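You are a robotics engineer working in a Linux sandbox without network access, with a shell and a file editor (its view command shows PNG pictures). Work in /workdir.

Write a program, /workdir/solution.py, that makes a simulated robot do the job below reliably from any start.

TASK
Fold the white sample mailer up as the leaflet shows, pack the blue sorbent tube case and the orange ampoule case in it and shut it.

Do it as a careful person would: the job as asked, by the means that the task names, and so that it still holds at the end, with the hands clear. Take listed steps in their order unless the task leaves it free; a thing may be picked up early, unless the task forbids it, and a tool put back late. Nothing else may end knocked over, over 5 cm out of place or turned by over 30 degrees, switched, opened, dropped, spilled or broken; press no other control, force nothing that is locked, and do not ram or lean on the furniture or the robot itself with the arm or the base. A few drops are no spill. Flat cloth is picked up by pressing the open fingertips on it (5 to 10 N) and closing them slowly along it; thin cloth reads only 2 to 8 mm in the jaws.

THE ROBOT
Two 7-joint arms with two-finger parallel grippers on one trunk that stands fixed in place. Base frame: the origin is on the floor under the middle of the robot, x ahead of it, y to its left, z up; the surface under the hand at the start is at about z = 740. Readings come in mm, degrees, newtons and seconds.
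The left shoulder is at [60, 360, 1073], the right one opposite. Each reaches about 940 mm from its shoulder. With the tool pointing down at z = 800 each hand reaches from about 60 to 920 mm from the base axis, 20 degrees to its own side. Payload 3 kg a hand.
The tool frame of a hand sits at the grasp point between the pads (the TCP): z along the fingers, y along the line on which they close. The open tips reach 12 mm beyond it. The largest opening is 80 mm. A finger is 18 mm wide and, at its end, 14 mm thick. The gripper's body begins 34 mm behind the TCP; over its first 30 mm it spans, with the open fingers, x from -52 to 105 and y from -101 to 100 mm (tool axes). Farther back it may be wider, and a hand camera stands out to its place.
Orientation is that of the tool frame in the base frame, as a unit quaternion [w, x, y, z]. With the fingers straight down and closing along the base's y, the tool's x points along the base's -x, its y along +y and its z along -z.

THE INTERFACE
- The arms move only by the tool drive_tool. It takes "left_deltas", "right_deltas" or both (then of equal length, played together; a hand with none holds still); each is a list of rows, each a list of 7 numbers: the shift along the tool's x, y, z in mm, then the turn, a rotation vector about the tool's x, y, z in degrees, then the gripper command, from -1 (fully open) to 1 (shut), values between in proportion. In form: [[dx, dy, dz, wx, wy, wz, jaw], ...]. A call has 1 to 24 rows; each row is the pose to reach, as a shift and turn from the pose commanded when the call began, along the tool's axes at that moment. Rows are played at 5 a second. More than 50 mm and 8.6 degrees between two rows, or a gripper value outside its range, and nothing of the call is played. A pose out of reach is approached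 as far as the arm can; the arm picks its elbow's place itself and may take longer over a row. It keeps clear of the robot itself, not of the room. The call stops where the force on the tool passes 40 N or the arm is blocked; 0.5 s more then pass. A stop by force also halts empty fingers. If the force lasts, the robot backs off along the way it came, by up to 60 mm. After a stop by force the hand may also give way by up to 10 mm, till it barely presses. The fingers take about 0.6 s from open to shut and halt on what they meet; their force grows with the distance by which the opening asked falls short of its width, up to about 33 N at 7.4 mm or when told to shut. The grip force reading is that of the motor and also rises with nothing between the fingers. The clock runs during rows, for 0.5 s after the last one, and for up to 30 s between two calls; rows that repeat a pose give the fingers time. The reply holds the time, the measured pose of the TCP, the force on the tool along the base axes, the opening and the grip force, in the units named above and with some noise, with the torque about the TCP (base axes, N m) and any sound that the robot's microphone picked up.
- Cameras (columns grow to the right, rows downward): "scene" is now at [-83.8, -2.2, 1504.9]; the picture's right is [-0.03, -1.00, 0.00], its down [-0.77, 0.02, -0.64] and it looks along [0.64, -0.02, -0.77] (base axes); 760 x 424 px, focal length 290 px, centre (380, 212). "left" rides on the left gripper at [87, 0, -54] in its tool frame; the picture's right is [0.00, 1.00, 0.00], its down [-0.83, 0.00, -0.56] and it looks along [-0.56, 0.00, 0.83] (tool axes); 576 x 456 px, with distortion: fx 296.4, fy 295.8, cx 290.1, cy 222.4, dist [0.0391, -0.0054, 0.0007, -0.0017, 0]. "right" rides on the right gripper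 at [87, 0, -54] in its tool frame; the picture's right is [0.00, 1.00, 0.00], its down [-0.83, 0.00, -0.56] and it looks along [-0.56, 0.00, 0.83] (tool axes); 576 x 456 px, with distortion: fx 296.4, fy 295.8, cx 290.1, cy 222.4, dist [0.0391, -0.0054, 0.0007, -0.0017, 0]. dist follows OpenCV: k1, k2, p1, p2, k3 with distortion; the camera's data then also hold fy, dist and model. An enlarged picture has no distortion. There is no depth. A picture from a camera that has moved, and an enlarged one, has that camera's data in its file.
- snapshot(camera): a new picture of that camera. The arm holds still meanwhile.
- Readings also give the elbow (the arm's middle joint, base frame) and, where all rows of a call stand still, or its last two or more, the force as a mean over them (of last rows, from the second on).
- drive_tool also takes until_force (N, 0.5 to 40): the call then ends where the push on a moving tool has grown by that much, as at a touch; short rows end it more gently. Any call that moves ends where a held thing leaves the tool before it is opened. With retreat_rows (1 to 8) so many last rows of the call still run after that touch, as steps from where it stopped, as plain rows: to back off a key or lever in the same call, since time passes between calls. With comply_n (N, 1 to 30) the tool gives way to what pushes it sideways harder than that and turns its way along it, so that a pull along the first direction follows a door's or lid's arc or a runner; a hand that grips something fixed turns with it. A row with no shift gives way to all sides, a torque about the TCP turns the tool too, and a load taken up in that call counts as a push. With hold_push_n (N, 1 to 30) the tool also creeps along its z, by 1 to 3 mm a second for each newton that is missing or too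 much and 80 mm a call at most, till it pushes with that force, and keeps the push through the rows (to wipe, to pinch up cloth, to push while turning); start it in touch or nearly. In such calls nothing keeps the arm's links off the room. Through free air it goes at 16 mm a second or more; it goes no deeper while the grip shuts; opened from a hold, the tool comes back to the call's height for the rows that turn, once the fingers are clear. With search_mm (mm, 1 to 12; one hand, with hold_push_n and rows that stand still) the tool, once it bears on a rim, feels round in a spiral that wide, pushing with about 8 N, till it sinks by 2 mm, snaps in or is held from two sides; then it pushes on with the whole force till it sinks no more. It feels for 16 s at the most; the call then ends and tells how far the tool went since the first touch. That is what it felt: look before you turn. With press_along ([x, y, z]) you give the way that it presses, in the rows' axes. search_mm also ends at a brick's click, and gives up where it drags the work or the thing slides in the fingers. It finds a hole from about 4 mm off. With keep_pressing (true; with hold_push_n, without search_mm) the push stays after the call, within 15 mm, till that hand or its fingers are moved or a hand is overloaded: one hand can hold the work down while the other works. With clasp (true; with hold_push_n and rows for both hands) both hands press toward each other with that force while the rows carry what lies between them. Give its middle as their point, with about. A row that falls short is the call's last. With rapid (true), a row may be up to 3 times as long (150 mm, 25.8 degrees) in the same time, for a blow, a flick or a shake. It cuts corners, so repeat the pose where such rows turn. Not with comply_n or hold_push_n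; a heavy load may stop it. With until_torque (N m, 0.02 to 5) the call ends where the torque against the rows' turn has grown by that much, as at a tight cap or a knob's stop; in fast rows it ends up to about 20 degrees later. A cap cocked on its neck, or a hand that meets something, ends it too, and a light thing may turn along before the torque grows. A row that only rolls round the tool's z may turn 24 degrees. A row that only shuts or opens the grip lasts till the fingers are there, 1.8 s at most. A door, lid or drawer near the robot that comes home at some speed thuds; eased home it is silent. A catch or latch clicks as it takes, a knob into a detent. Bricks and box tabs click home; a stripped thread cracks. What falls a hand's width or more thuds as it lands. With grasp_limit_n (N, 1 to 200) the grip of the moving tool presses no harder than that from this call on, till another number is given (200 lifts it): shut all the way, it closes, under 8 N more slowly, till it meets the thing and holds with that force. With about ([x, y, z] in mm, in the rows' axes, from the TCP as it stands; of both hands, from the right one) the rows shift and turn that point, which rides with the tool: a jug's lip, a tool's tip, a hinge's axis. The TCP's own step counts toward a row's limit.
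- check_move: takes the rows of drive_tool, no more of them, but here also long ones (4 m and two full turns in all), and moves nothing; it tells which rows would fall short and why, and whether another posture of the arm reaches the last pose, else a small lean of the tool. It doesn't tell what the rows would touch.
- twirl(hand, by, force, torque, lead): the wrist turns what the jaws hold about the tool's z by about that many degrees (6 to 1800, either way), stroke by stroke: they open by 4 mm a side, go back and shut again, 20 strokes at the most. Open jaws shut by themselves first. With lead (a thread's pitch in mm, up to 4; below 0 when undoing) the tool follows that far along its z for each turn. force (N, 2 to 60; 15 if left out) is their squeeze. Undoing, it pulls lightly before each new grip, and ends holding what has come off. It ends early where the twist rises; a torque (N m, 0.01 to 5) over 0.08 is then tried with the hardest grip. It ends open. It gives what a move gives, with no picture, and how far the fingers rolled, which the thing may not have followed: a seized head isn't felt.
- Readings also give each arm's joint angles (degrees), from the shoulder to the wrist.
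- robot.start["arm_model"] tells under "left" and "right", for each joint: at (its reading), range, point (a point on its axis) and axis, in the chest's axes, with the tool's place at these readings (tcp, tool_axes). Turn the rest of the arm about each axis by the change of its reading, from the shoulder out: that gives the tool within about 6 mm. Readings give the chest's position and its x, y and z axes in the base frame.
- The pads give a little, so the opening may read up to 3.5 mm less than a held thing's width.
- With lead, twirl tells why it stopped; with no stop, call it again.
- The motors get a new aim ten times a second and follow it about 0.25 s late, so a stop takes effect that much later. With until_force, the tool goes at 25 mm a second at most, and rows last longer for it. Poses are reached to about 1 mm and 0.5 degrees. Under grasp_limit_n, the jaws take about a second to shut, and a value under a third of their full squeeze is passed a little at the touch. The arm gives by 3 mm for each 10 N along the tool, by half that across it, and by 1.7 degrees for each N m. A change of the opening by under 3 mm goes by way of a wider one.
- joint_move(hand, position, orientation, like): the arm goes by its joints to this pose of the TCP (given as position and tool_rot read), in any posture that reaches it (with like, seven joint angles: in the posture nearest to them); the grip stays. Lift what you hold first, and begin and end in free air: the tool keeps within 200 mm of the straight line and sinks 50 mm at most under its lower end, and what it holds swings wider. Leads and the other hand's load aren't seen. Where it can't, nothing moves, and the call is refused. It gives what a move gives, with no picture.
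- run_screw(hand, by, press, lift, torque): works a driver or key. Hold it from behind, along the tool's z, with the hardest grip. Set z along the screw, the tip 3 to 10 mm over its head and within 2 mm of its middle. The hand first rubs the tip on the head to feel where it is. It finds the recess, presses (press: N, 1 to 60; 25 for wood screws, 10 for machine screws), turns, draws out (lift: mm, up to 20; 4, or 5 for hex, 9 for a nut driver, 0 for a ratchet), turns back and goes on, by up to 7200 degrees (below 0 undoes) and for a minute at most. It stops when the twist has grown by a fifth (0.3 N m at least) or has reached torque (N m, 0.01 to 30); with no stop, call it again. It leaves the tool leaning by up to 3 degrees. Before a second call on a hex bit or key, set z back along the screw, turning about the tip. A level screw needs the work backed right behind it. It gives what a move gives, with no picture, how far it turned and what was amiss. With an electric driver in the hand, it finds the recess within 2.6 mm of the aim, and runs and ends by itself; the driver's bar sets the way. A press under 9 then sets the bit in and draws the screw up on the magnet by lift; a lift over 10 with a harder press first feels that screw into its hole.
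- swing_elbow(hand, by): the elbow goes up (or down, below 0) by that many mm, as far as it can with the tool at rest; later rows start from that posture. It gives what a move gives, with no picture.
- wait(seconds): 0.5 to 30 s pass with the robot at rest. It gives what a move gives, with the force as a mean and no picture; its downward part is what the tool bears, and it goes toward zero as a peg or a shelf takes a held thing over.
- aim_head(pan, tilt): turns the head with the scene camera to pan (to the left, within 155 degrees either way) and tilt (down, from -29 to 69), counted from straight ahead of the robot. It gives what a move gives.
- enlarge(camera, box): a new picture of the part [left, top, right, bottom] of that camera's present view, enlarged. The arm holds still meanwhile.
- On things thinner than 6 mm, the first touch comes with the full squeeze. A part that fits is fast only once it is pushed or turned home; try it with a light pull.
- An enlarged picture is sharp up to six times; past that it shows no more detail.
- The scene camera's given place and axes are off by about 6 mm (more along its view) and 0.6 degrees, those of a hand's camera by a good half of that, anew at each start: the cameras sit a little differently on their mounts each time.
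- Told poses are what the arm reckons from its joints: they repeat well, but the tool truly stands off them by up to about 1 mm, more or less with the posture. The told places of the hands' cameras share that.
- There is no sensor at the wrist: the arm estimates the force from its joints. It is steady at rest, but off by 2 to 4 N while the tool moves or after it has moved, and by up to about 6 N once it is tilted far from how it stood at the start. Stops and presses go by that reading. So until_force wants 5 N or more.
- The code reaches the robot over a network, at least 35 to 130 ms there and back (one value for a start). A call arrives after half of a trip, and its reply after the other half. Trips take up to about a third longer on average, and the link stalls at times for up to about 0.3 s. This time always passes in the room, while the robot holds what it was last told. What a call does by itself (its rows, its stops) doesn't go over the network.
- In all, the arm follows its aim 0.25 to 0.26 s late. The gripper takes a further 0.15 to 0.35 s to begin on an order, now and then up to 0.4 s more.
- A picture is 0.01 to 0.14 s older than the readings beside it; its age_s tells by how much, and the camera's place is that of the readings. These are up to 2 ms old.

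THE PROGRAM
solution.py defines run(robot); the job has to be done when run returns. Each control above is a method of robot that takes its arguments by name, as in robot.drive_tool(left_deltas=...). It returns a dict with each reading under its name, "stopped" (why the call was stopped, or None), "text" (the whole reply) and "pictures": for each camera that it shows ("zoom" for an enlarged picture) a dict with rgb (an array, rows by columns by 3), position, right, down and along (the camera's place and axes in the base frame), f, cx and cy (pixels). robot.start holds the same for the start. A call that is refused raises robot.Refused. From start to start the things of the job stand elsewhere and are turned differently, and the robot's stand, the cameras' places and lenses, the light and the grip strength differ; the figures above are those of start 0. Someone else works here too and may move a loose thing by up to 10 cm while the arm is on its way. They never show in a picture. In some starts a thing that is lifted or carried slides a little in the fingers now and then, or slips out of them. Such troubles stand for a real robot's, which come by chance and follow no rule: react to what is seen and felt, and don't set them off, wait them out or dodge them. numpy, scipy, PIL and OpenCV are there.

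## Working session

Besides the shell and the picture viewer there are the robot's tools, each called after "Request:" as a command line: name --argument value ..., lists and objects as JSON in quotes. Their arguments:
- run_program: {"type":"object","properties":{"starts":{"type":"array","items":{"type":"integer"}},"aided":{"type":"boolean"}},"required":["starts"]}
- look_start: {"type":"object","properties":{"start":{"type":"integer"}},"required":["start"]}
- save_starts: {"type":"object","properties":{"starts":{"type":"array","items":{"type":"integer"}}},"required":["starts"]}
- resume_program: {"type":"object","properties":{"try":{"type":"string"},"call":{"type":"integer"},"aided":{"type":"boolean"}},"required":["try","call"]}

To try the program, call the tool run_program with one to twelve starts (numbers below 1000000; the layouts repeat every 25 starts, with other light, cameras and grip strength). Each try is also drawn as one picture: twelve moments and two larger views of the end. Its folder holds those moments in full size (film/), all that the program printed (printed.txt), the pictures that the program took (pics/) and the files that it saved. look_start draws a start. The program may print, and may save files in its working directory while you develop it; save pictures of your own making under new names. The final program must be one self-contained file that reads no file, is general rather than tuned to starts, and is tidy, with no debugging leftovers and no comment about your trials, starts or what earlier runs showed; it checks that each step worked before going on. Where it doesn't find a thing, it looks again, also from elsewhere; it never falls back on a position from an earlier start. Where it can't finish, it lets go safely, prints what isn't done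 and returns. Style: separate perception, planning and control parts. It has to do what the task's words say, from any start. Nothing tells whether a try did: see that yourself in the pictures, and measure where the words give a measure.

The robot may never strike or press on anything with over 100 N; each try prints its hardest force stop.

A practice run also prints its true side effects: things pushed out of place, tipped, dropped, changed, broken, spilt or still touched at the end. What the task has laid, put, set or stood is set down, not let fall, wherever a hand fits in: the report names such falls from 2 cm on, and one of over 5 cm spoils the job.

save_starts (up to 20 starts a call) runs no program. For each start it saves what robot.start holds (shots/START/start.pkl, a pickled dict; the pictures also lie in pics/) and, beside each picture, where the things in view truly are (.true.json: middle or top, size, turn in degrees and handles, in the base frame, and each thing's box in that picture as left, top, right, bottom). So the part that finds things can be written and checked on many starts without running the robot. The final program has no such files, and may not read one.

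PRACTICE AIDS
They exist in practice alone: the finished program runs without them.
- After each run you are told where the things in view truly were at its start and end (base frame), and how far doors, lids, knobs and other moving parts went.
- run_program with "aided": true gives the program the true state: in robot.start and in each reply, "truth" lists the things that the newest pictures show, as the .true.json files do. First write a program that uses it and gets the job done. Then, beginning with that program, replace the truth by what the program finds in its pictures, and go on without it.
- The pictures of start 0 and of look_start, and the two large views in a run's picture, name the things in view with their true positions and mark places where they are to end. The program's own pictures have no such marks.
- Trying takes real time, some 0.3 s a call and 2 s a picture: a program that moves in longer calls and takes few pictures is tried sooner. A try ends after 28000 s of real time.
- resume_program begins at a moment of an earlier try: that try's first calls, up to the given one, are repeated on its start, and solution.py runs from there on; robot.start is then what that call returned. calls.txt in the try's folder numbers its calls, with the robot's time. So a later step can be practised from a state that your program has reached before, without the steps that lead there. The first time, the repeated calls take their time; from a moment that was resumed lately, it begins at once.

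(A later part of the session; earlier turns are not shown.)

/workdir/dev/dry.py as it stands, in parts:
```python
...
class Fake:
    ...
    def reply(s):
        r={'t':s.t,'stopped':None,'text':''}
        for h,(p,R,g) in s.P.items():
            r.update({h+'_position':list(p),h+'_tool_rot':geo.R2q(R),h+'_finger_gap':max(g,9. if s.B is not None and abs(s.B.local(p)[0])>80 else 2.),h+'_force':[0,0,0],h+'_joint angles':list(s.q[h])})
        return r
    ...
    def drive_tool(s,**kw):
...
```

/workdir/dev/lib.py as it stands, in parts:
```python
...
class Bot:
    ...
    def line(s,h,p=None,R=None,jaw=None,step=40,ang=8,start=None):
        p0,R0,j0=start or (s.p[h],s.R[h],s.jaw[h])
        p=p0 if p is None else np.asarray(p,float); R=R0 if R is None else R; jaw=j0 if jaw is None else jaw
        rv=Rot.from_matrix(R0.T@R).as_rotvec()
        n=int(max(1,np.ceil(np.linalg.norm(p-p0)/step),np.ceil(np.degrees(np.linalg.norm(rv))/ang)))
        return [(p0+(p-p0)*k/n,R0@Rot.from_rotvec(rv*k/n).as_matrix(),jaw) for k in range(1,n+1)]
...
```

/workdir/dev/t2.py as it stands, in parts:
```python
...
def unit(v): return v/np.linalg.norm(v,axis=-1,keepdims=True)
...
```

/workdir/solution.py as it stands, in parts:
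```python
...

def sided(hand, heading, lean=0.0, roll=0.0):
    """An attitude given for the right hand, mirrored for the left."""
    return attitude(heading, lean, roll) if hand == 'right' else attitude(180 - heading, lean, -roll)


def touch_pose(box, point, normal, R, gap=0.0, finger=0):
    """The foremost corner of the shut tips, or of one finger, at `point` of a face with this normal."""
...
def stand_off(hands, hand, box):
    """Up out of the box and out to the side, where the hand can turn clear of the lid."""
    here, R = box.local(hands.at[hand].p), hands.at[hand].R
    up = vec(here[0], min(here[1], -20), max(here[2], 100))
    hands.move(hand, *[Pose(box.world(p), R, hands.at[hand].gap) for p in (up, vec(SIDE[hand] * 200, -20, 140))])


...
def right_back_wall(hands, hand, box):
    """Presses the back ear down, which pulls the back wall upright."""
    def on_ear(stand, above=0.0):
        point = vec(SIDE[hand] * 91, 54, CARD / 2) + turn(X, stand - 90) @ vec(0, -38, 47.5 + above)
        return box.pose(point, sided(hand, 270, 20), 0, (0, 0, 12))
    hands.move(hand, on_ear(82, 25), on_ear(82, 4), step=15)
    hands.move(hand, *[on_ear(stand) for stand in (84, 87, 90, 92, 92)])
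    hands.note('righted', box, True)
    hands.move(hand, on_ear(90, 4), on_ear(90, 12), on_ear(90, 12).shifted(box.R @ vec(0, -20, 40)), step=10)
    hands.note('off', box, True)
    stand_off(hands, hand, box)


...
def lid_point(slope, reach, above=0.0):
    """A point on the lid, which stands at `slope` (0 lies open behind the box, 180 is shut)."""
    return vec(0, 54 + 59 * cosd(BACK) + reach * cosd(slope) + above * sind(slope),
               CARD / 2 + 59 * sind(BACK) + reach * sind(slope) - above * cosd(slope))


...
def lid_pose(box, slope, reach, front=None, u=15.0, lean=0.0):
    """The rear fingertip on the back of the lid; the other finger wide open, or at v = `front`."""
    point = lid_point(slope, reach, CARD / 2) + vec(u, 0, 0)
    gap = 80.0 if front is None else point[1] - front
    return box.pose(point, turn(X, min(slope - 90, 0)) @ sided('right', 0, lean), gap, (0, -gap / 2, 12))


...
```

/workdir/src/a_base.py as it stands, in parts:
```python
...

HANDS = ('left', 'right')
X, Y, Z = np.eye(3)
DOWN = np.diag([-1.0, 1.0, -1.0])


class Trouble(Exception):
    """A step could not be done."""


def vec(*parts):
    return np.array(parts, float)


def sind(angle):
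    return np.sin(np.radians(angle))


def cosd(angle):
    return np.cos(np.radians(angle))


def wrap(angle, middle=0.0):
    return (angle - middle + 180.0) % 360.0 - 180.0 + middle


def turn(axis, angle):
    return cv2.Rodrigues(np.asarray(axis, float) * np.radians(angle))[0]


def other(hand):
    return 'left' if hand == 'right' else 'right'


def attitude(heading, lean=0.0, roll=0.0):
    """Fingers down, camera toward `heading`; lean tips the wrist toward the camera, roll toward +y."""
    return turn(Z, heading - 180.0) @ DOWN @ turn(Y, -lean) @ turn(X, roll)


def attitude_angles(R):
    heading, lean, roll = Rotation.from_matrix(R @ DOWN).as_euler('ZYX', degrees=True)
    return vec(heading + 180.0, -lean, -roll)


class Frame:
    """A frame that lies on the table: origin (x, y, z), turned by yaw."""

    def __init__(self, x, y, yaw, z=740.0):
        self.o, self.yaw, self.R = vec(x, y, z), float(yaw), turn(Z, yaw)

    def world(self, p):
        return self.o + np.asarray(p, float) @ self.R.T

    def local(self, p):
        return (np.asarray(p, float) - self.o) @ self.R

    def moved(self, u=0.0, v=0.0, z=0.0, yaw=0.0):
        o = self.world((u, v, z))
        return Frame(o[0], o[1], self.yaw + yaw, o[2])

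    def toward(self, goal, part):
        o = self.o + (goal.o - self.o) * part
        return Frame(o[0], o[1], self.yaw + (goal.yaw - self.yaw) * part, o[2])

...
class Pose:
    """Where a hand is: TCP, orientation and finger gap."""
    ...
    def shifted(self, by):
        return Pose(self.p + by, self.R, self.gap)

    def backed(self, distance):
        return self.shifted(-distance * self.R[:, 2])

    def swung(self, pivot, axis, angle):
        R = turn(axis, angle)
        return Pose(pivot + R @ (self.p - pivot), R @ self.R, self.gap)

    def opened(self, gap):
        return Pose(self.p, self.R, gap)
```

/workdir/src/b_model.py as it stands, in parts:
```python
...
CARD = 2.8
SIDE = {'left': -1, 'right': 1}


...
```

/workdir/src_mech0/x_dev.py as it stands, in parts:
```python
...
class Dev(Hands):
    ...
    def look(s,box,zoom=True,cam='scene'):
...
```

View /workdir/v.png

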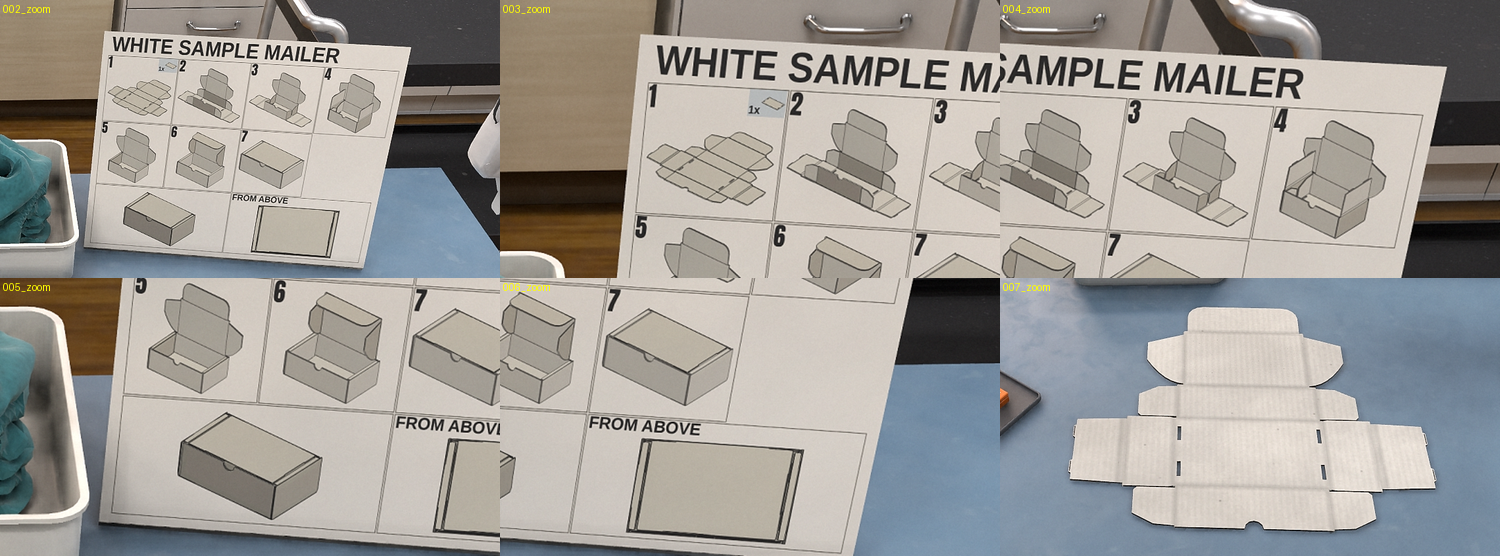

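```bash
cd /workdir; cp -r src src_old1; cat > src/c_hands.py <<'E'


# ---------------------------------------------------------------- control: the arms

REST = {'left': Pose((430, 330, 1040), DOWN, 80), 'right': Pose((430, -480, 1040), DOWN, 80)}


def between(start, end, step, swing):
    """Rows on the straight way from one pose to another."""
    spin = Rotation.from_matrix(start.R.T @ end.R).as_rotvec()
    count = int(max(1, np.ceil(np.linalg.norm(end.p - start.p) / step),
                    np.ceil(np.degrees(np.linalg.norm(spin)) / swing)))
    return [Pose(start.p + (end.p - start.p) * k / count,
                 start.R @ Rotation.from_rotvec(spin * k / count).as_matrix(), end.gap)
            for k in range(1, count + 1)]


def wrist_angles(hand, pose):
    """Heading, lean and roll, with the heading counted within the range of the wrist."""
    heading, lean, roll = Rotation.from_matrix(pose.R @ DOWN).as_euler('ZYX', degrees=True)
    reach = pose.p - HAND_LENGTH * pose.R[:, 2] - SHOULDER[hand]
    middle = 180.0 + np.degrees(np.arctan2(reach[1], reach[0])) + 45.0 * SIDE[hand]
    return vec(wrap(heading + 180.0, middle), -lean, -roll)


def route(hand, start, goal, height):
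    """Up to `height`, across and down to `goal`, turning the way that the wrist allows."""
    high, over = start.raised_to(height), goal.raised_to(height)
    first, last = wrist_angles(hand, high), wrist_angles(hand, over)
    knots = [(high.p, first), (over.p, last)]
    if np.linalg.norm(over.p - high.p) > 200:
        knots[1:1] = [(high.p + (over.p - high.p) * part, (first + (last - first) * spin) * X)
                      for part, spin in ((0.2, 0.1), (0.8, 0.9))]
    across = []
    for (p0, a0), (p1, a1) in zip(knots, knots[1:]):
        count = int(max(1, np.ceil(np.linalg.norm(p1 - p0) / 45.0), np.ceil(np.linalg.norm(a1 - a0) / 7.5)))
        across += [Pose(p0 + (p1 - p0) * k / count, attitude(*(a0 + (a1 - a0) * k / count)), goal.gap)
                   for k in range(1, count + 1)]
    return [high, *across, goal]


class Hands:
    """Drives the arms through lists of poses and keeps track of what was commanded."""

    def __init__(self, robot):
        self.robot, self.reply, self.clicks = robot, robot.start, 0
        self.at = {hand: self.measured(hand) for hand in HANDS}

    def measured(self, hand):
        w, x, y, z = self.reply[hand + '_tool_rot']
        return Pose(self.reply[hand + '_position'], Rotation.from_quat([x, y, z, w]).as_matrix(),
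                    min(80.0, self.reply[hand + '_finger_gap']))

    def lag(self, hand):
        """How far something holds the hand back from where it was sent."""
        return self.at[hand].p - self.measured(hand).p

    def _note(self, reply):
        self.reply = reply
        self.clicks += sum(line.count('click') for line in reply['text'].splitlines() if 'heard' in line)

    def _play(self, paths, **options):
        """One call of drive_tool; returns why it ended early, if it did."""
        deltas = {}
        for hand, rows in paths.items():
            start = self.at[hand]
            deltas[hand + '_deltas'] = [
                [float(value) for value in (*(start.R.T @ (row.p - start.p)),
                                            *Rotation.from_matrix(start.R.T @ row.R).as_rotvec(degrees=True),
                                            np.clip(1.0 - row.gap / 40.0, -1.0, 1.0))] for row in rows]
        self._note(self.robot.drive_tool(**deltas, **options))
        why = self.reply['stopped']
        for hand, rows in paths.items():
            self.at[hand] = rows[-1]
            if why or f'{hand} hand out of reach' in self.reply['text']:
                self.at[hand] = self.measured(hand).opened(rows[-1].gap)
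                why = why or 'out of reach'
        return why

    def _rows(self, hand, poses, step=45.0, swing=8.0):
        return [row for start, end in zip([self.at[hand], *poses], poses) for row in between(start, end, step, swing)]

    def move(self, hand, *poses, step=45.0, swing=8.0, **options):
        rows = self._rows(hand, poses, step, swing)
        while rows:
            part, rows = rows[:24], rows[24:]
            why = self._play({hand: part}, **options)
            slipped = re.search(r'row (\d+).*held thing left', why or '')
            if slipped and self.at[hand].gap > 1:
                rows = self._rows(hand, part[int(slipped.group(1)):] + rows, step, swing)
            elif why:
                raise Trouble(f'the {hand} arm was stopped: {why}')

    def lower(self, hand, pose):
        """A descent that should touch nothing."""
        self.move(hand, pose, step=15, until_force=14)

    def lift(self, hand, height):
        self.move(hand, self.at[hand].shifted(Z * height), step=min(15, height / 3))

    def grip(self, hand, gap):
        self.move(hand, *[self.at[hand].opened(gap)] * 4)

    def expect(self, hand, least, most, what):
        if not least < self.measured(hand).gap < most:
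            raise Trouble(f'{what} is not in the fingers')

    def wait(self, seconds):
        self._note(self.robot.wait(seconds=seconds))

    def travel(self, hand, goal, height):
        self.move(hand, *route(hand, self.at[hand], goal, height))

    def rest(self):
        for hand in sorted(HANDS, key=lambda hand: -self.at[hand].p[2]):
            if np.linalg.norm(self.at[hand].p - REST[hand].p) > 5:
                self.travel(hand, REST[hand], 1010)
E
python3 - <<'E'
import re
s=open('/workdir/src/a_base.py').read()
s=s.replace("""HANDS = ('left', 'right')
X, Y, Z = np.eye(3)
DOWN = np.diag([-1.0, 1.0, -1.0])
""","""HANDS = ('left', 'right')
SIDE = {'left': -1, 'right': 1}
X, Y, Z = np.eye(3)
DOWN = np.diag([-1.0, 1.0, -1.0])
TABLE = 740.0
SHOULDER = {'left': np.array([60.0, 360.0, 1073.0]), 'right': np.array([60.0, -360.0, 1073.0])}
HAND_LENGTH = 207.0
TIP = 8.9
""")
s=s.replace('''def attitude_angles(R):
    heading, lean, roll = Rotation.from_matrix(R @ DOWN).as_euler('ZYX', degrees=True)
    return vec(heading + 180.0, -lean, -roll)


''','''def sided(hand, heading, lean=0.0, roll=0.0):
    """An attitude given for the right hand, mirrored for the left."""
    return attitude(heading, lean, roll) if hand == 'right' else attitude(180 - heading, lean, -roll)


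''')
s=s.replace("z=740.0):","z=TABLE):")
s=s.replace('''def other(hand):''','''def unit(vectors):
    return vectors / np.linalg.norm(vectors, axis=-1, keepdims=True)


def other(hand):''')
s=s.replace('''    def backed(self, distance):''','''    def raised_to(self, height):
        return self.shifted(Z * max(0.0, height - self.p[2]))

    def backed(self, distance):''')
s=s.replace('''        return Frame(o[0], o[1], self.yaw + (goal.yaw - self.yaw) * part, o[2])''','''        return Frame(o[0], o[1], self.yaw + wrap(goal.yaw - self.yaw) * part, o[2])

    def place(self):
        return vec(*self.o[:2], self.yaw)''')
s=s.rstrip()+'\n'
s+='''
    def points(self):
        """Corners of the fingers, the gripper's body, its camera and the wrist."""
        half = self.gap / 2
        corners = [(9, half, 12), (9, half + 14, 12), (10, half + 26, -20), (20, 0, -34), (20, 50, -34), (20, 102, -34),
                   (20, 102, -145), (35, 35, -160)]
        points = [(x * i, y * k, z) for x, y, z in corners for i in (-1, 1) for k in (-1, 1)]
        points += [(x, y, z) for x, z in ((-52, -44), (-52, -83), (112, -49), (112, -82)) for y in (-16, 16)]
        return self.p + np.array(points) @ self.R.T
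'''
open('/workdir/src/a_base.py','w').write(s)
s=open('/workdir/src/b_model.py').read().replace("SIDE = {'left': -1, 'right': 1}\n","")
open('/workdir/src/b_model.py','w').write(s)
E
cat > src/d_moves.py <<'E'


# ---------------------------------------------------------------- control: holding and shifting the mailer

FRONT, BACK = 88.0, 87.0


class SlotGrip:
    """Two fingertips in the floor's slots, to slide the flat blank."""

    def __init__(self, hand, side, way):
        self.hand, self.side, self.way = hand, side, way

    def pose(self, box, height=-2.0):
        return box.pose((self.side * 86.75 + self.way * 0.9, 0, height), attitude(90 - 90 * self.way, -25), 43.5,
                        (-TIP, 0, 12))

    def take(self, hands, box, look):
        hands.travel(self.hand, self.pose(box, 60), 900)
        box = look(box)
        hands.lower(self.hand, self.pose(box, 12))
        hands.move(self.hand, self.pose(box), step=4)
        return box

    def shift(self, hands, frames):
        hands.move(self.hand, *[self.pose(frame) for frame in frames])

    def release(self, hands):
        hands.lift(self.hand, 12)


class WallGrip:
    """Fingers shut on a standing wall."""

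    def take(self, hands, box, look):
        hands.travel(self.hand, self.pose(box, 60).opened(38), 990)
        box = look(box)
        hands.lower(self.hand, self.pose(box).opened(38))
        hands.grip(self.hand, 0)
        hands.expect(self.hand, *self.thickness, 'the wall')
        return box

    def hold(self, hands, box, look):
        box = self.take(hands, box, look)
        hands.move(self.hand, self.pose(box, -2))
        return box

    def shift(self, hands, frames):
        hands.move(self.hand, *[self.pose(frame, 1) for frame in frames], self.pose(frames[-1]))

    def release(self, hands):
        hands.move(self.hand, hands.at[self.hand].shifted(Z * 1.5))
        hands.grip(self.hand, 30)
        hands.lift(self.hand, 60)


class FrontGrip(WallGrip):
    thickness = (1.0, 6.0)

    def __init__(self, hand, u=60.0, lean=20.0):
        self.hand, self.u, self.lean = hand, u, lean

    def pose(self, box, height=0.0):
        point = (SIDE[self.hand] * self.u, -54 - 33 * cosd(FRONT), CARD / 2 + 33 * sind(FRONT) + height)
        return box.pose(point, turn(X, 90 - FRONT) @ sided(self.hand, 0, self.lean), 0)


class FlankGrip(WallGrip):
    hand, thickness = 'left', (6.0, 12.0)

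    def pose(self, box, height=0.0):
        return box.pose((-89.8, -32, 42 + height), attitude(270, 25), 0)


def shift_mailer(hands, box, look, grip, goal):
    box = grip.take(hands, box, look)
    count = int(max(abs(wrap(goal.yaw - box.yaw)) / 5, np.linalg.norm(goal.o - box.o) / 12)) + 1
    grip.shift(hands, [box.toward(goal, k / count) for k in range(count + 1)])
    grip.release(hands)


# ---------------------------------------------------------------- control: front and back wall

def press_pose(box, u, v, height, heading, lean, gap=80.0):
    """Open fingers on a flat panel."""
    return box.pose((u, v, height), attitude(heading, lean), gap, (TIP, 0, 12))


def press_floor(hands, hand, box, look, way, lean):
    """Holds the blank down, leaning toward the back (way = 1) or the front (-1)."""
    def at(height):
        return press_pose(box, 0, way * 10, height, way * 90, lean)
    hands.travel(hand, at(60), 900)
    box = look(box)
    hands.lower(hand, at(12))
    hands.move(hand, at(-9), step=4)
    return look(box)


def edge_pose(box, length, u, angle, inset, thick, depth, lean, roll=0.0, twist=0.0):
    """A fingertip at the free edge of a flap that hinges at v = -54 and is raised by `angle`."""
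    reach, under = length - inset, CARD / 2 - thick
    point = (u, -54 - reach * cosd(angle) - under * sind(angle), CARD / 2 + reach * sind(angle) - under * cosd(angle))
    pose = box.pose(point, attitude(-90, lean, roll) @ turn(Z, twist), 40, (-TIP, -u, 12 - depth))
    return Pose(pose.p, pose.R @ turn(Z, 180), 40) if length > 100 else pose


def walk_under(hands, hand, box, length):
    """One finger feels for the edge and rubs it up; the other steps under it and leans in."""
    push = 3.0 if length < 100 else 2.2

    def at(u, rise, depth, lean, roll, twist):
        return edge_pose(box, length, u, rise * 58.5 / length, push, min(rise / 7, 2), depth, lean, roll, twist)
    start = edge_pose(box, length, 34, 0, -8, 0, 0, 0, 0, -3)
    hands.travel(hand, start.shifted(Z * 12), 900)
    hands.move(hand, start, step=4)
    for _ in range(5):
        hands.move(hand, at(34, 0, 0, 0, 0, -3), step=2)
        missing = 2.6 - hands.lag(hand) @ box.R[:, 1]
        if not abs(missing) > 0.4:
            break
        box = box.moved(v=missing)
    else:
        raise Trouble('the edge of the flap was not felt')
    hands.move(hand, *[at(34, rise, 0, 0, 0.85 * rise, -3) for rise in (1, 3, 5, 7)])
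    hands.move(hand, at(34, 7, 0, 0, 6, -1.5), at(34, 7, 0, 0, 6, 0))
    hands.move(hand, at(-34, 7, 7.1, 0, 6, 1.5), at(-34, 7, 7.1, 0, 6, 3))
    hands.move(hand, *[at(-34, rise, 7.1, lean, roll, twist)
                       for rise, lean, roll, twist in ((8, 3, 3, 3), (10, 8, 0, 3), (13, 14, 0, 1.5), (16, 20, 0, 0))])
    return box


def raise_front(hands, box, look):
    def under(*angles):
        return [edge_pose(box, 58.5, -34, angle, 2, 2, 7.1, 20) for angle in angles]

    def behind(*angles):
        return [edge_pose(box, 58.5, 0, angle, 8, 0, 0, 20) for angle in angles]
    box = press_floor(hands, 'right', box, look, 1, 20)
    box = walk_under(hands, 'left', box, 58.5)
    hands.move('left', *under(*range(20, 61, 5)), *behind(*range(70, 106, 5), 90, 75),
               edge_pose(box, 58.5, 0, 45, -8, 0, 8, 20))
    hands.lift('right', 15)
    hands.move('right', press_pose(box, 0, 95, 12, 90, 15))
    hands.move('right', press_pose(box, 0, 95, -4, 90, 15), step=4)
    hands.move('left', *under(50, 60), *behind(*range(70, 146, 5)))
    hands.wait(8)
    hands.move('left', *behind(*range(135, 74, -10)), behind(70)[0].shifted(box.R @ vec(0, -15, 30)))
    hands.lift('right', 15)


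def lid_push_pose(box, angle, reach=198.0):
    """The fingertips behind the back wall and lid, which are raised together by `angle`."""
    point = (0, 54 + reach * cosd(angle) + CARD / 2 * sind(angle), CARD / 2 * (1 - cosd(angle)) + reach * sind(angle))
    return box.pose(point, attitude(-90, -np.clip(105 - angle, 28, 58)), 40, (TIP, 0, 12))


def raise_back(hands, box, look):
    def push(angles, reach=lambda angle: 198.0):
        return [lid_push_pose(box, angle, reach(angle)) for angle in angles]
    box = press_floor(hands, 'left', box, look, -1, 15)
    behind = walk_under(hands, 'right', box.moved(yaw=180), 215.5)
    box = behind.moved(yaw=-180)
    hands.move('right', *[edge_pose(behind, 215.5, -34, angle, 1, 1, 7.1, lean)
                          for angle, lean in zip(np.linspace(5.3, 10, 6), np.linspace(26.3, 58, 6))])
    hands.move('right', edge_pose(behind, 215.5, -34, 10, 1, 1, 22, 58), step=4)
    hands.move('right', *push(range(11, 36, 3), lambda angle: np.interp(angle, (10, 35), (195, 198))))
    hands.move('right', *push(range(39, 80, 4)), *push(range(71, 22, -8)))
    hands.lift('left', 15)
    hands.travel('left', press_pose(box, 178, 0, 12, 0, 20, 60), 880)
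    hands.move('left', press_pose(box, 178, 0, -6, 0, 20, 60), step=4)
    hands.move('right', *push(range(29, 112, 4)))
    hands.move('right', *push(range(114, 131, 4)),
               *[lid_push_pose(box, 130 + (198 - reach) / 20, reach) for reach in range(190, 69, -10)])
    hands.move('right', *push(range(138, 153, 2), lambda angle: 70.0))
    hands.wait(20)
    hands.move('right', *push(range(150, 104, -5), lambda angle: 70 + (152 - angle) * 2.7), *push(range(100, 74, -5)))
    hands.lift('left', 15)


# ---------------------------------------------------------------- control: ears and side walls

def touch_pose(box, point, normal, R, gap=0.0, finger=0):
    """The foremost corner of the shut tips, or of one finger, at `point` of a panel with this normal."""
    half, into = vec(TIP, 7.0 if finger else 14.0, 0), -normal @ R
    spot = half * np.tanh(3 * into)
    spot += into * (np.abs(into) @ half - into @ spot) + vec(0, finger * (gap / 2 + 7), 12)
    return box.pose(point + normal * CARD / 2, R, gap, spot)


def stand_off(hands, hand, box):
    """Up out of the box and out to the side, where the hand can turn clear of the lid."""
    here = hands.at[hand]
    u, v, height = box.local(here.p)
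    hands.move(hand, *[Pose(box.world(point), here.R, here.gap)
                       for point in ((u, min(v, -20), max(height, 100)), (SIDE[hand] * 200, -20, 140))])


def held(work, hand):
    """The step in which `hand` does some work while the other holds the front wall."""
    def step(hands, box, look):
        grip = FrontGrip(other(hand))
        box = look(grip.hold(hands, box, look))
        work(hands, hand, box)
        stand_off(hands, hand, box)
        grip.release(hands)
    return step


def ear_pose(box, hand, wall, stand, angle, R, height, gap=0.0, reach=35.0):
    """The tips on the outside of an ear of the front (wall = -1) or back (1) wall."""
    side, tilt = SIDE[hand], turn(X, wall * (stand - 90))
    point = vec(side * 90, wall * 54, CARD / 2) + tilt @ vec(side * reach * cosd(angle), -wall * reach * sind(angle), height)
    return touch_pose(box, point, tilt @ vec(side * sind(angle), wall * cosd(angle), 0), R, gap, side if gap else 0)


def fold_front_ear(hands, hand, box):
    def arc(angles):
        return [ear_pose(box, hand, -1, FRONT, angle, sided(hand, 270, 0, -15), 30) for angle in angles]
    hands.travel(hand, arc([-25])[0], 900)
    hands.move(hand, *arc(range(-10, 151, 10)))
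    hands.wait(8)
    hands.move(hand, *arc(range(135, 74, -15)))


def fold_back_ear(hands, hand, box):
    """A first stroke from the side brings the ear out from under the wing, a second from above creases it."""
    def beside(angles):
        return [ear_pose(box, hand, 1, 88, a, sided(hand, 180, -54, np.interp(a, (-20, 40), (-10, 0))), 33,
                         np.interp(a, (-10, 50), (80, 32)), np.interp(a, (-45, -10), (42, 35))) for a in angles]

    def above(angles):
        return [ear_pose(box, hand, 1, 85, a, sided(hand, np.interp(a, (80, 120), (268, 260)),
                                                    np.interp(a, (30, 100), (32, 18)),
                                                    np.interp(a, (80, 150), (-8, -1))), 36) for a in angles]
    out, forward = box.R @ vec(SIDE[hand], 0, 0), box.R @ vec(0, -50, 50)
    first = beside([-45])[0]
    hands.travel(hand, first.shifted(45 * out + 10 * Z), 880)
    hands.move(hand, first, step=15)
    hands.move(hand, *beside(range(-30, 91, 10)), *beside(range(75, 29, -15)))
    hands.move(hand, hands.at[hand].shifted(60 * out + 10 * Z))
    stand_off(hands, hand, box)
    first = above([28])[0]
    hands.travel(hand, first.shifted(60 * out + forward), 880)
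    hands.move(hand, first.shifted(forward), first.shifted(Z * 35), first, step=15)
    hands.move(hand, *above(range(40, 151, 10)))
    hands.wait(8)
    hands.move(hand, *above(range(135, 74, -15)))
    hands.move(hand, hands.at[hand].shifted(box.R @ vec(0, -30, 50)))


def true_back_wall(hands, hand, box):
    """Presses the back ear down, which pulls the back wall upright."""
    def on_ear(stand, above=0.0):
        point = vec(SIDE[hand] * 91, 54, CARD / 2) + turn(X, stand - 90) @ vec(0, -38, 47.5 + above)
        return box.pose(point, sided(hand, 270, 20), 0, (0, 0, 12))
    clear = on_ear(90, 12).shifted(box.R @ vec(0, -20, 40))
    hands.travel(hand, clear.shifted(box.R @ vec(SIDE[hand] * 80, -20, 0)), 880)
    hands.move(hand, clear, on_ear(82, 25), on_ear(82, 4), step=15)
    hands.move(hand, *[on_ear(stand) for stand in (84, 87, 90, 92, 92)])
    hands.move(hand, on_ear(90, 4), on_ear(90, 12), clear, step=10)
    stand_off(hands, hand, box)


def raise_side(hands, hand, box):
    """The holding hand tips the box, so that the other can get under the side flap and stand it up."""
    def under(angle, R):
        point = vec(side * (93.2 + 105 * cosd(angle)), 0, CARD / 2 + 105 * sind(angle))
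        return touch_pose(box, point, vec(side * sind(angle), 0, -cosd(angle)), R)
    side, holder, beside = SIDE[hand], other(hand), sided(hand, 180, -48)
    level = hands.at[holder]
    tipped = (level.shifted(Z * 2).swung(box.world((0, 54, 0)), box.R[:, 0], -4)
              .swung(box.world((-side * 219, 0, 0)), box.R[:, 1], -side * 8))
    hands.travel(hand, box.pose((side * 245, 0, 40), beside, 0), 900)
    hands.move(holder, tipped, step=10, swing=3)
    hands.move(hand, box.pose((side * 225, 0, 29), beside, 0), box.pose((side * 202, 0, 27), beside, 0), step=15)
    hands.move(holder, level, step=10, swing=3)
    hands.move(hand, *[under(angle, beside) for angle in range(20, 63, 6)],
               *[under(62, beside @ turn(Z, -side * spin)) for spin in range(6, 91, 7)])
    hands.move(hand, *[under(angle, sided(hand, 270, 0, np.interp(angle, (62, 90), (-48, -35))))
                       for angle in range(66, 91, 6)])


def roll_side_in(hands, hand, box):
    """Rolls the inner wall over the ears, squeezes it home and presses its tabs into the slots."""
    def over(angle, gap, reach):
        normal = vec(side * cosd(angle), 0, sind(angle))
        point = vec(side * (89.8 - reach * sind(angle)), 0, 58 + reach * cosd(angle)) + 3.45 * normal
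        return touch_pose(box, point, normal, sided(hand, 270, 0, np.interp(angle, (0, 90), (-35, -15))), gap, side)

    def astride(gap, height, outer=95.5, roll=0.0):
        return box.pose((side * outer, 0, height), sided(hand, 270, 0, roll), gap, (0, -side * gap / 2, 12))
    side, clicks = SIDE[hand], hands.clicks
    hands.move(hand, *[over(angle, 0, 45 - angle / 18) for angle in range(10, 51, 10)])
    hands.move(hand, *[over(50, gap, 42) for gap in (10, 20, 30, 40, 44, 44)])
    hands.move(hand, *[over(angle, 44, 40) for angle in range(60, 91, 10)])
    hands.move(hand, astride(44, 40, 98, -10), astride(44, 22, 96.5), step=5, swing=3)
    hands.move(hand, *[astride(gap, 18) for gap in (36, 28, 20, 20)], *[astride(gap, 16, 94.8) for gap in (14, 9, 9)])
    hands.grip(hand, 0)
    hands.grip(hand, 30)
    hands.move(hand, *[astride(30, height, 104.8) for height in (20, 17, 14, 11, 8, 8, 14, 22)])
    hands.lift(hand, 60)


def fold_side(hands, hand, box):
    true_back_wall(hands, hand, box)
    raise_side(hands, hand, box)
    roll_side_in(hands, hand, box)


# ---------------------------------------------------------------- control: the lid

LID = 104.7


def fold_wing(hands, hand, box):
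    side, tilt = SIDE[hand], turn(X, BACK - 90)
    R, out = tilt @ sided(hand, 0, 70), box.R @ vec(side, 0, 0)

    def behind(angle):
        point = vec(side * 82.3, 54, CARD / 2) + tilt @ vec(side * 36 * cosd(angle), -36 * sind(angle), 112)
        return touch_pose(box, point, tilt @ vec(side * sind(angle), cosd(angle), 0), R, 60, side)

    def astride(gap):
        return box.pose(vec(side * 58, 54, CARD / 2) + tilt @ vec(0, -CARD / 2, 112), R, gap)
    hands.travel(hand, behind(-25).shifted(50 * out), 900)
    hands.move(hand, behind(-25), *[behind(angle) for angle in range(-10, 131, 10)], step=20)
    hands.move(hand, astride(50), astride(30))
    hands.grip(hand, 6)
    hands.wait(2)
    hands.grip(hand, 60)
    hands.move(hand, hands.at[hand].shifted(100 * out), step=15)


def lid_point(slope, reach, above=0.0):
    """A point on the lid, which stands at `slope` (0 lies open behind the box, 180 is shut)."""
    return vec(0, 54 + 59 * cosd(BACK) + reach * cosd(slope) + above * sind(slope),
               CARD / 2 + 59 * sind(BACK) + reach * sind(slope) - above * cosd(slope))


def fold_tuck(hands, hand, box):
    """Holds the tuck flap upright and swings the lid back under it, which creases the flap and opens the box."""
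    def at(slope, bend, gap=0.0):
        point = lid_point(slope, LID) + vec(35, 43 * cosd(slope + bend), 43 * sind(slope + bend))
        return box.pose(point, turn(X, slope + bend - 90) @ sided(hand, 0, 5), gap)
    hands.travel(hand, at(BACK, 0, 70).shifted(Z * 40), 1020)
    hands.lower(hand, at(BACK, 0, 70))
    hands.grip(hand, 0)
    hands.expect(hand, 1.0, 5.0, 'the tuck flap')
    hands.move(hand, *[at(slope, BACK - slope) for slope in range(82, -23, -4)])
    hands.wait(15)
    hands.move(hand, *[at(slope, bend) for slope, bend in zip(np.linspace(-22, 20, 10), np.linspace(108, 68, 10))])
    hands.grip(hand, 40)
    hands.lift(hand, 60)


def flank_held(work):
    """The step in which the right hand does some work while the left holds its side wall."""
    def step(hands, box, look):
        grip = FlankGrip()
        work(hands, 'right', look(grip.hold(hands, box, look)))
        grip.release(hands)
    return step


def shut_lid(hands, box, look):
    def hooked(slope, reach=85.0, u=62.0, lean=None, front=None):
        """The rear fingertip on the back of the lid; the other finger wide open, or at v = `front`."""
        point = lid_point(slope, reach, CARD / 2) + vec(u, 0, 0)
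        lean = np.interp(slope, (40, 96, 100), (85, 10, 0)) if lean is None else lean
        gap = 80.0 if front is None else point[1] - front
        return box.pose(point, turn(X, min(slope - 90, 0)) @ attitude(0, lean), gap, (0, -gap / 2, 12))

    def on(slope, reach, front=None):
        return hooked(slope, reach, 15, 0, front)

    def on_flank(depth):
        pose = box.pose((-94.6, 0, 61.9), sided('left', 0, 40), 64, (1, 0, 12))
        return pose.shifted(box.R @ vec(sind(20), 0, -cosd(20)) * depth)
    hands.travel('left', on_flank(-40), 900)
    box = look(box)
    hands.move('left', on_flank(-20), on_flank(7), step=5)
    box = look(box)
    hands.travel('right', hooked(90, u=140, lean=40), 930)
    hands.move('right', *[hooked(slope, u=125, lean=np.interp(slope, (40, 90), (85, 40))) for slope in range(84, 11, -6)])
    hands.move('right', hooked(12), step=15)
    hands.move('right', *[hooked(slope) for slope in range(16, 97, 4)])
    hands.move('right', *[hooked(slope, np.interp(slope, (96, 120, 140, 148), (85, 80, 70, 66)),
                                 np.interp(slope, (100, 132), (62, 15))) for slope in range(100, 149, 4)])
    hands.move('right', *[on(148, reach, front) for reach, front in zip(np.linspace(66, 55, 9), np.linspace(-80, -39, 9))],
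               *[on(148, 55, -39)] * 2)
    hands.move('right', *[on(slope, 55, np.interp(slope, (148, 155, 164), (-39, -42, -46))) for slope in range(150, 165, 2)])
    hands.move('right', *[on(164, 55, front) for front in (-56, -66, -76, -76)], *[on(slope, 55) for slope in range(166, 177, 2)])
    hands.lift('right', 20)
    hands.move('right', on(165, 88), *[on(slope, 90) for slope in (169, 173, 176, 179, 182, 182)], step=10)
    hands.wait(15)
    hands.lift('right', 30)
    hands.move('left', on_flank(-40), step=8)


# ---------------------------------------------------------------- control: the cases

def stow_pose(box, level):
    """The left hand in the box, holding a case that is to lie at the height `level`."""
    return box.pose((0, 4, max(23.0, level + 10)), sided('left', 0, 0, 7), 0)


def stow(hands, box, look, level=CARD, width=46.0):
    hands.travel('left', stow_pose(box, level).shifted(Z * 60), 830)
    box = look(box)
    hands.expect('left', width - 6, width + 4, 'the case')
    hands.lower('left', stow_pose(box, level))
    hands.grip('left', width + 8)
    hands.lift('left', 70)
E
```

```text
(no output)
```

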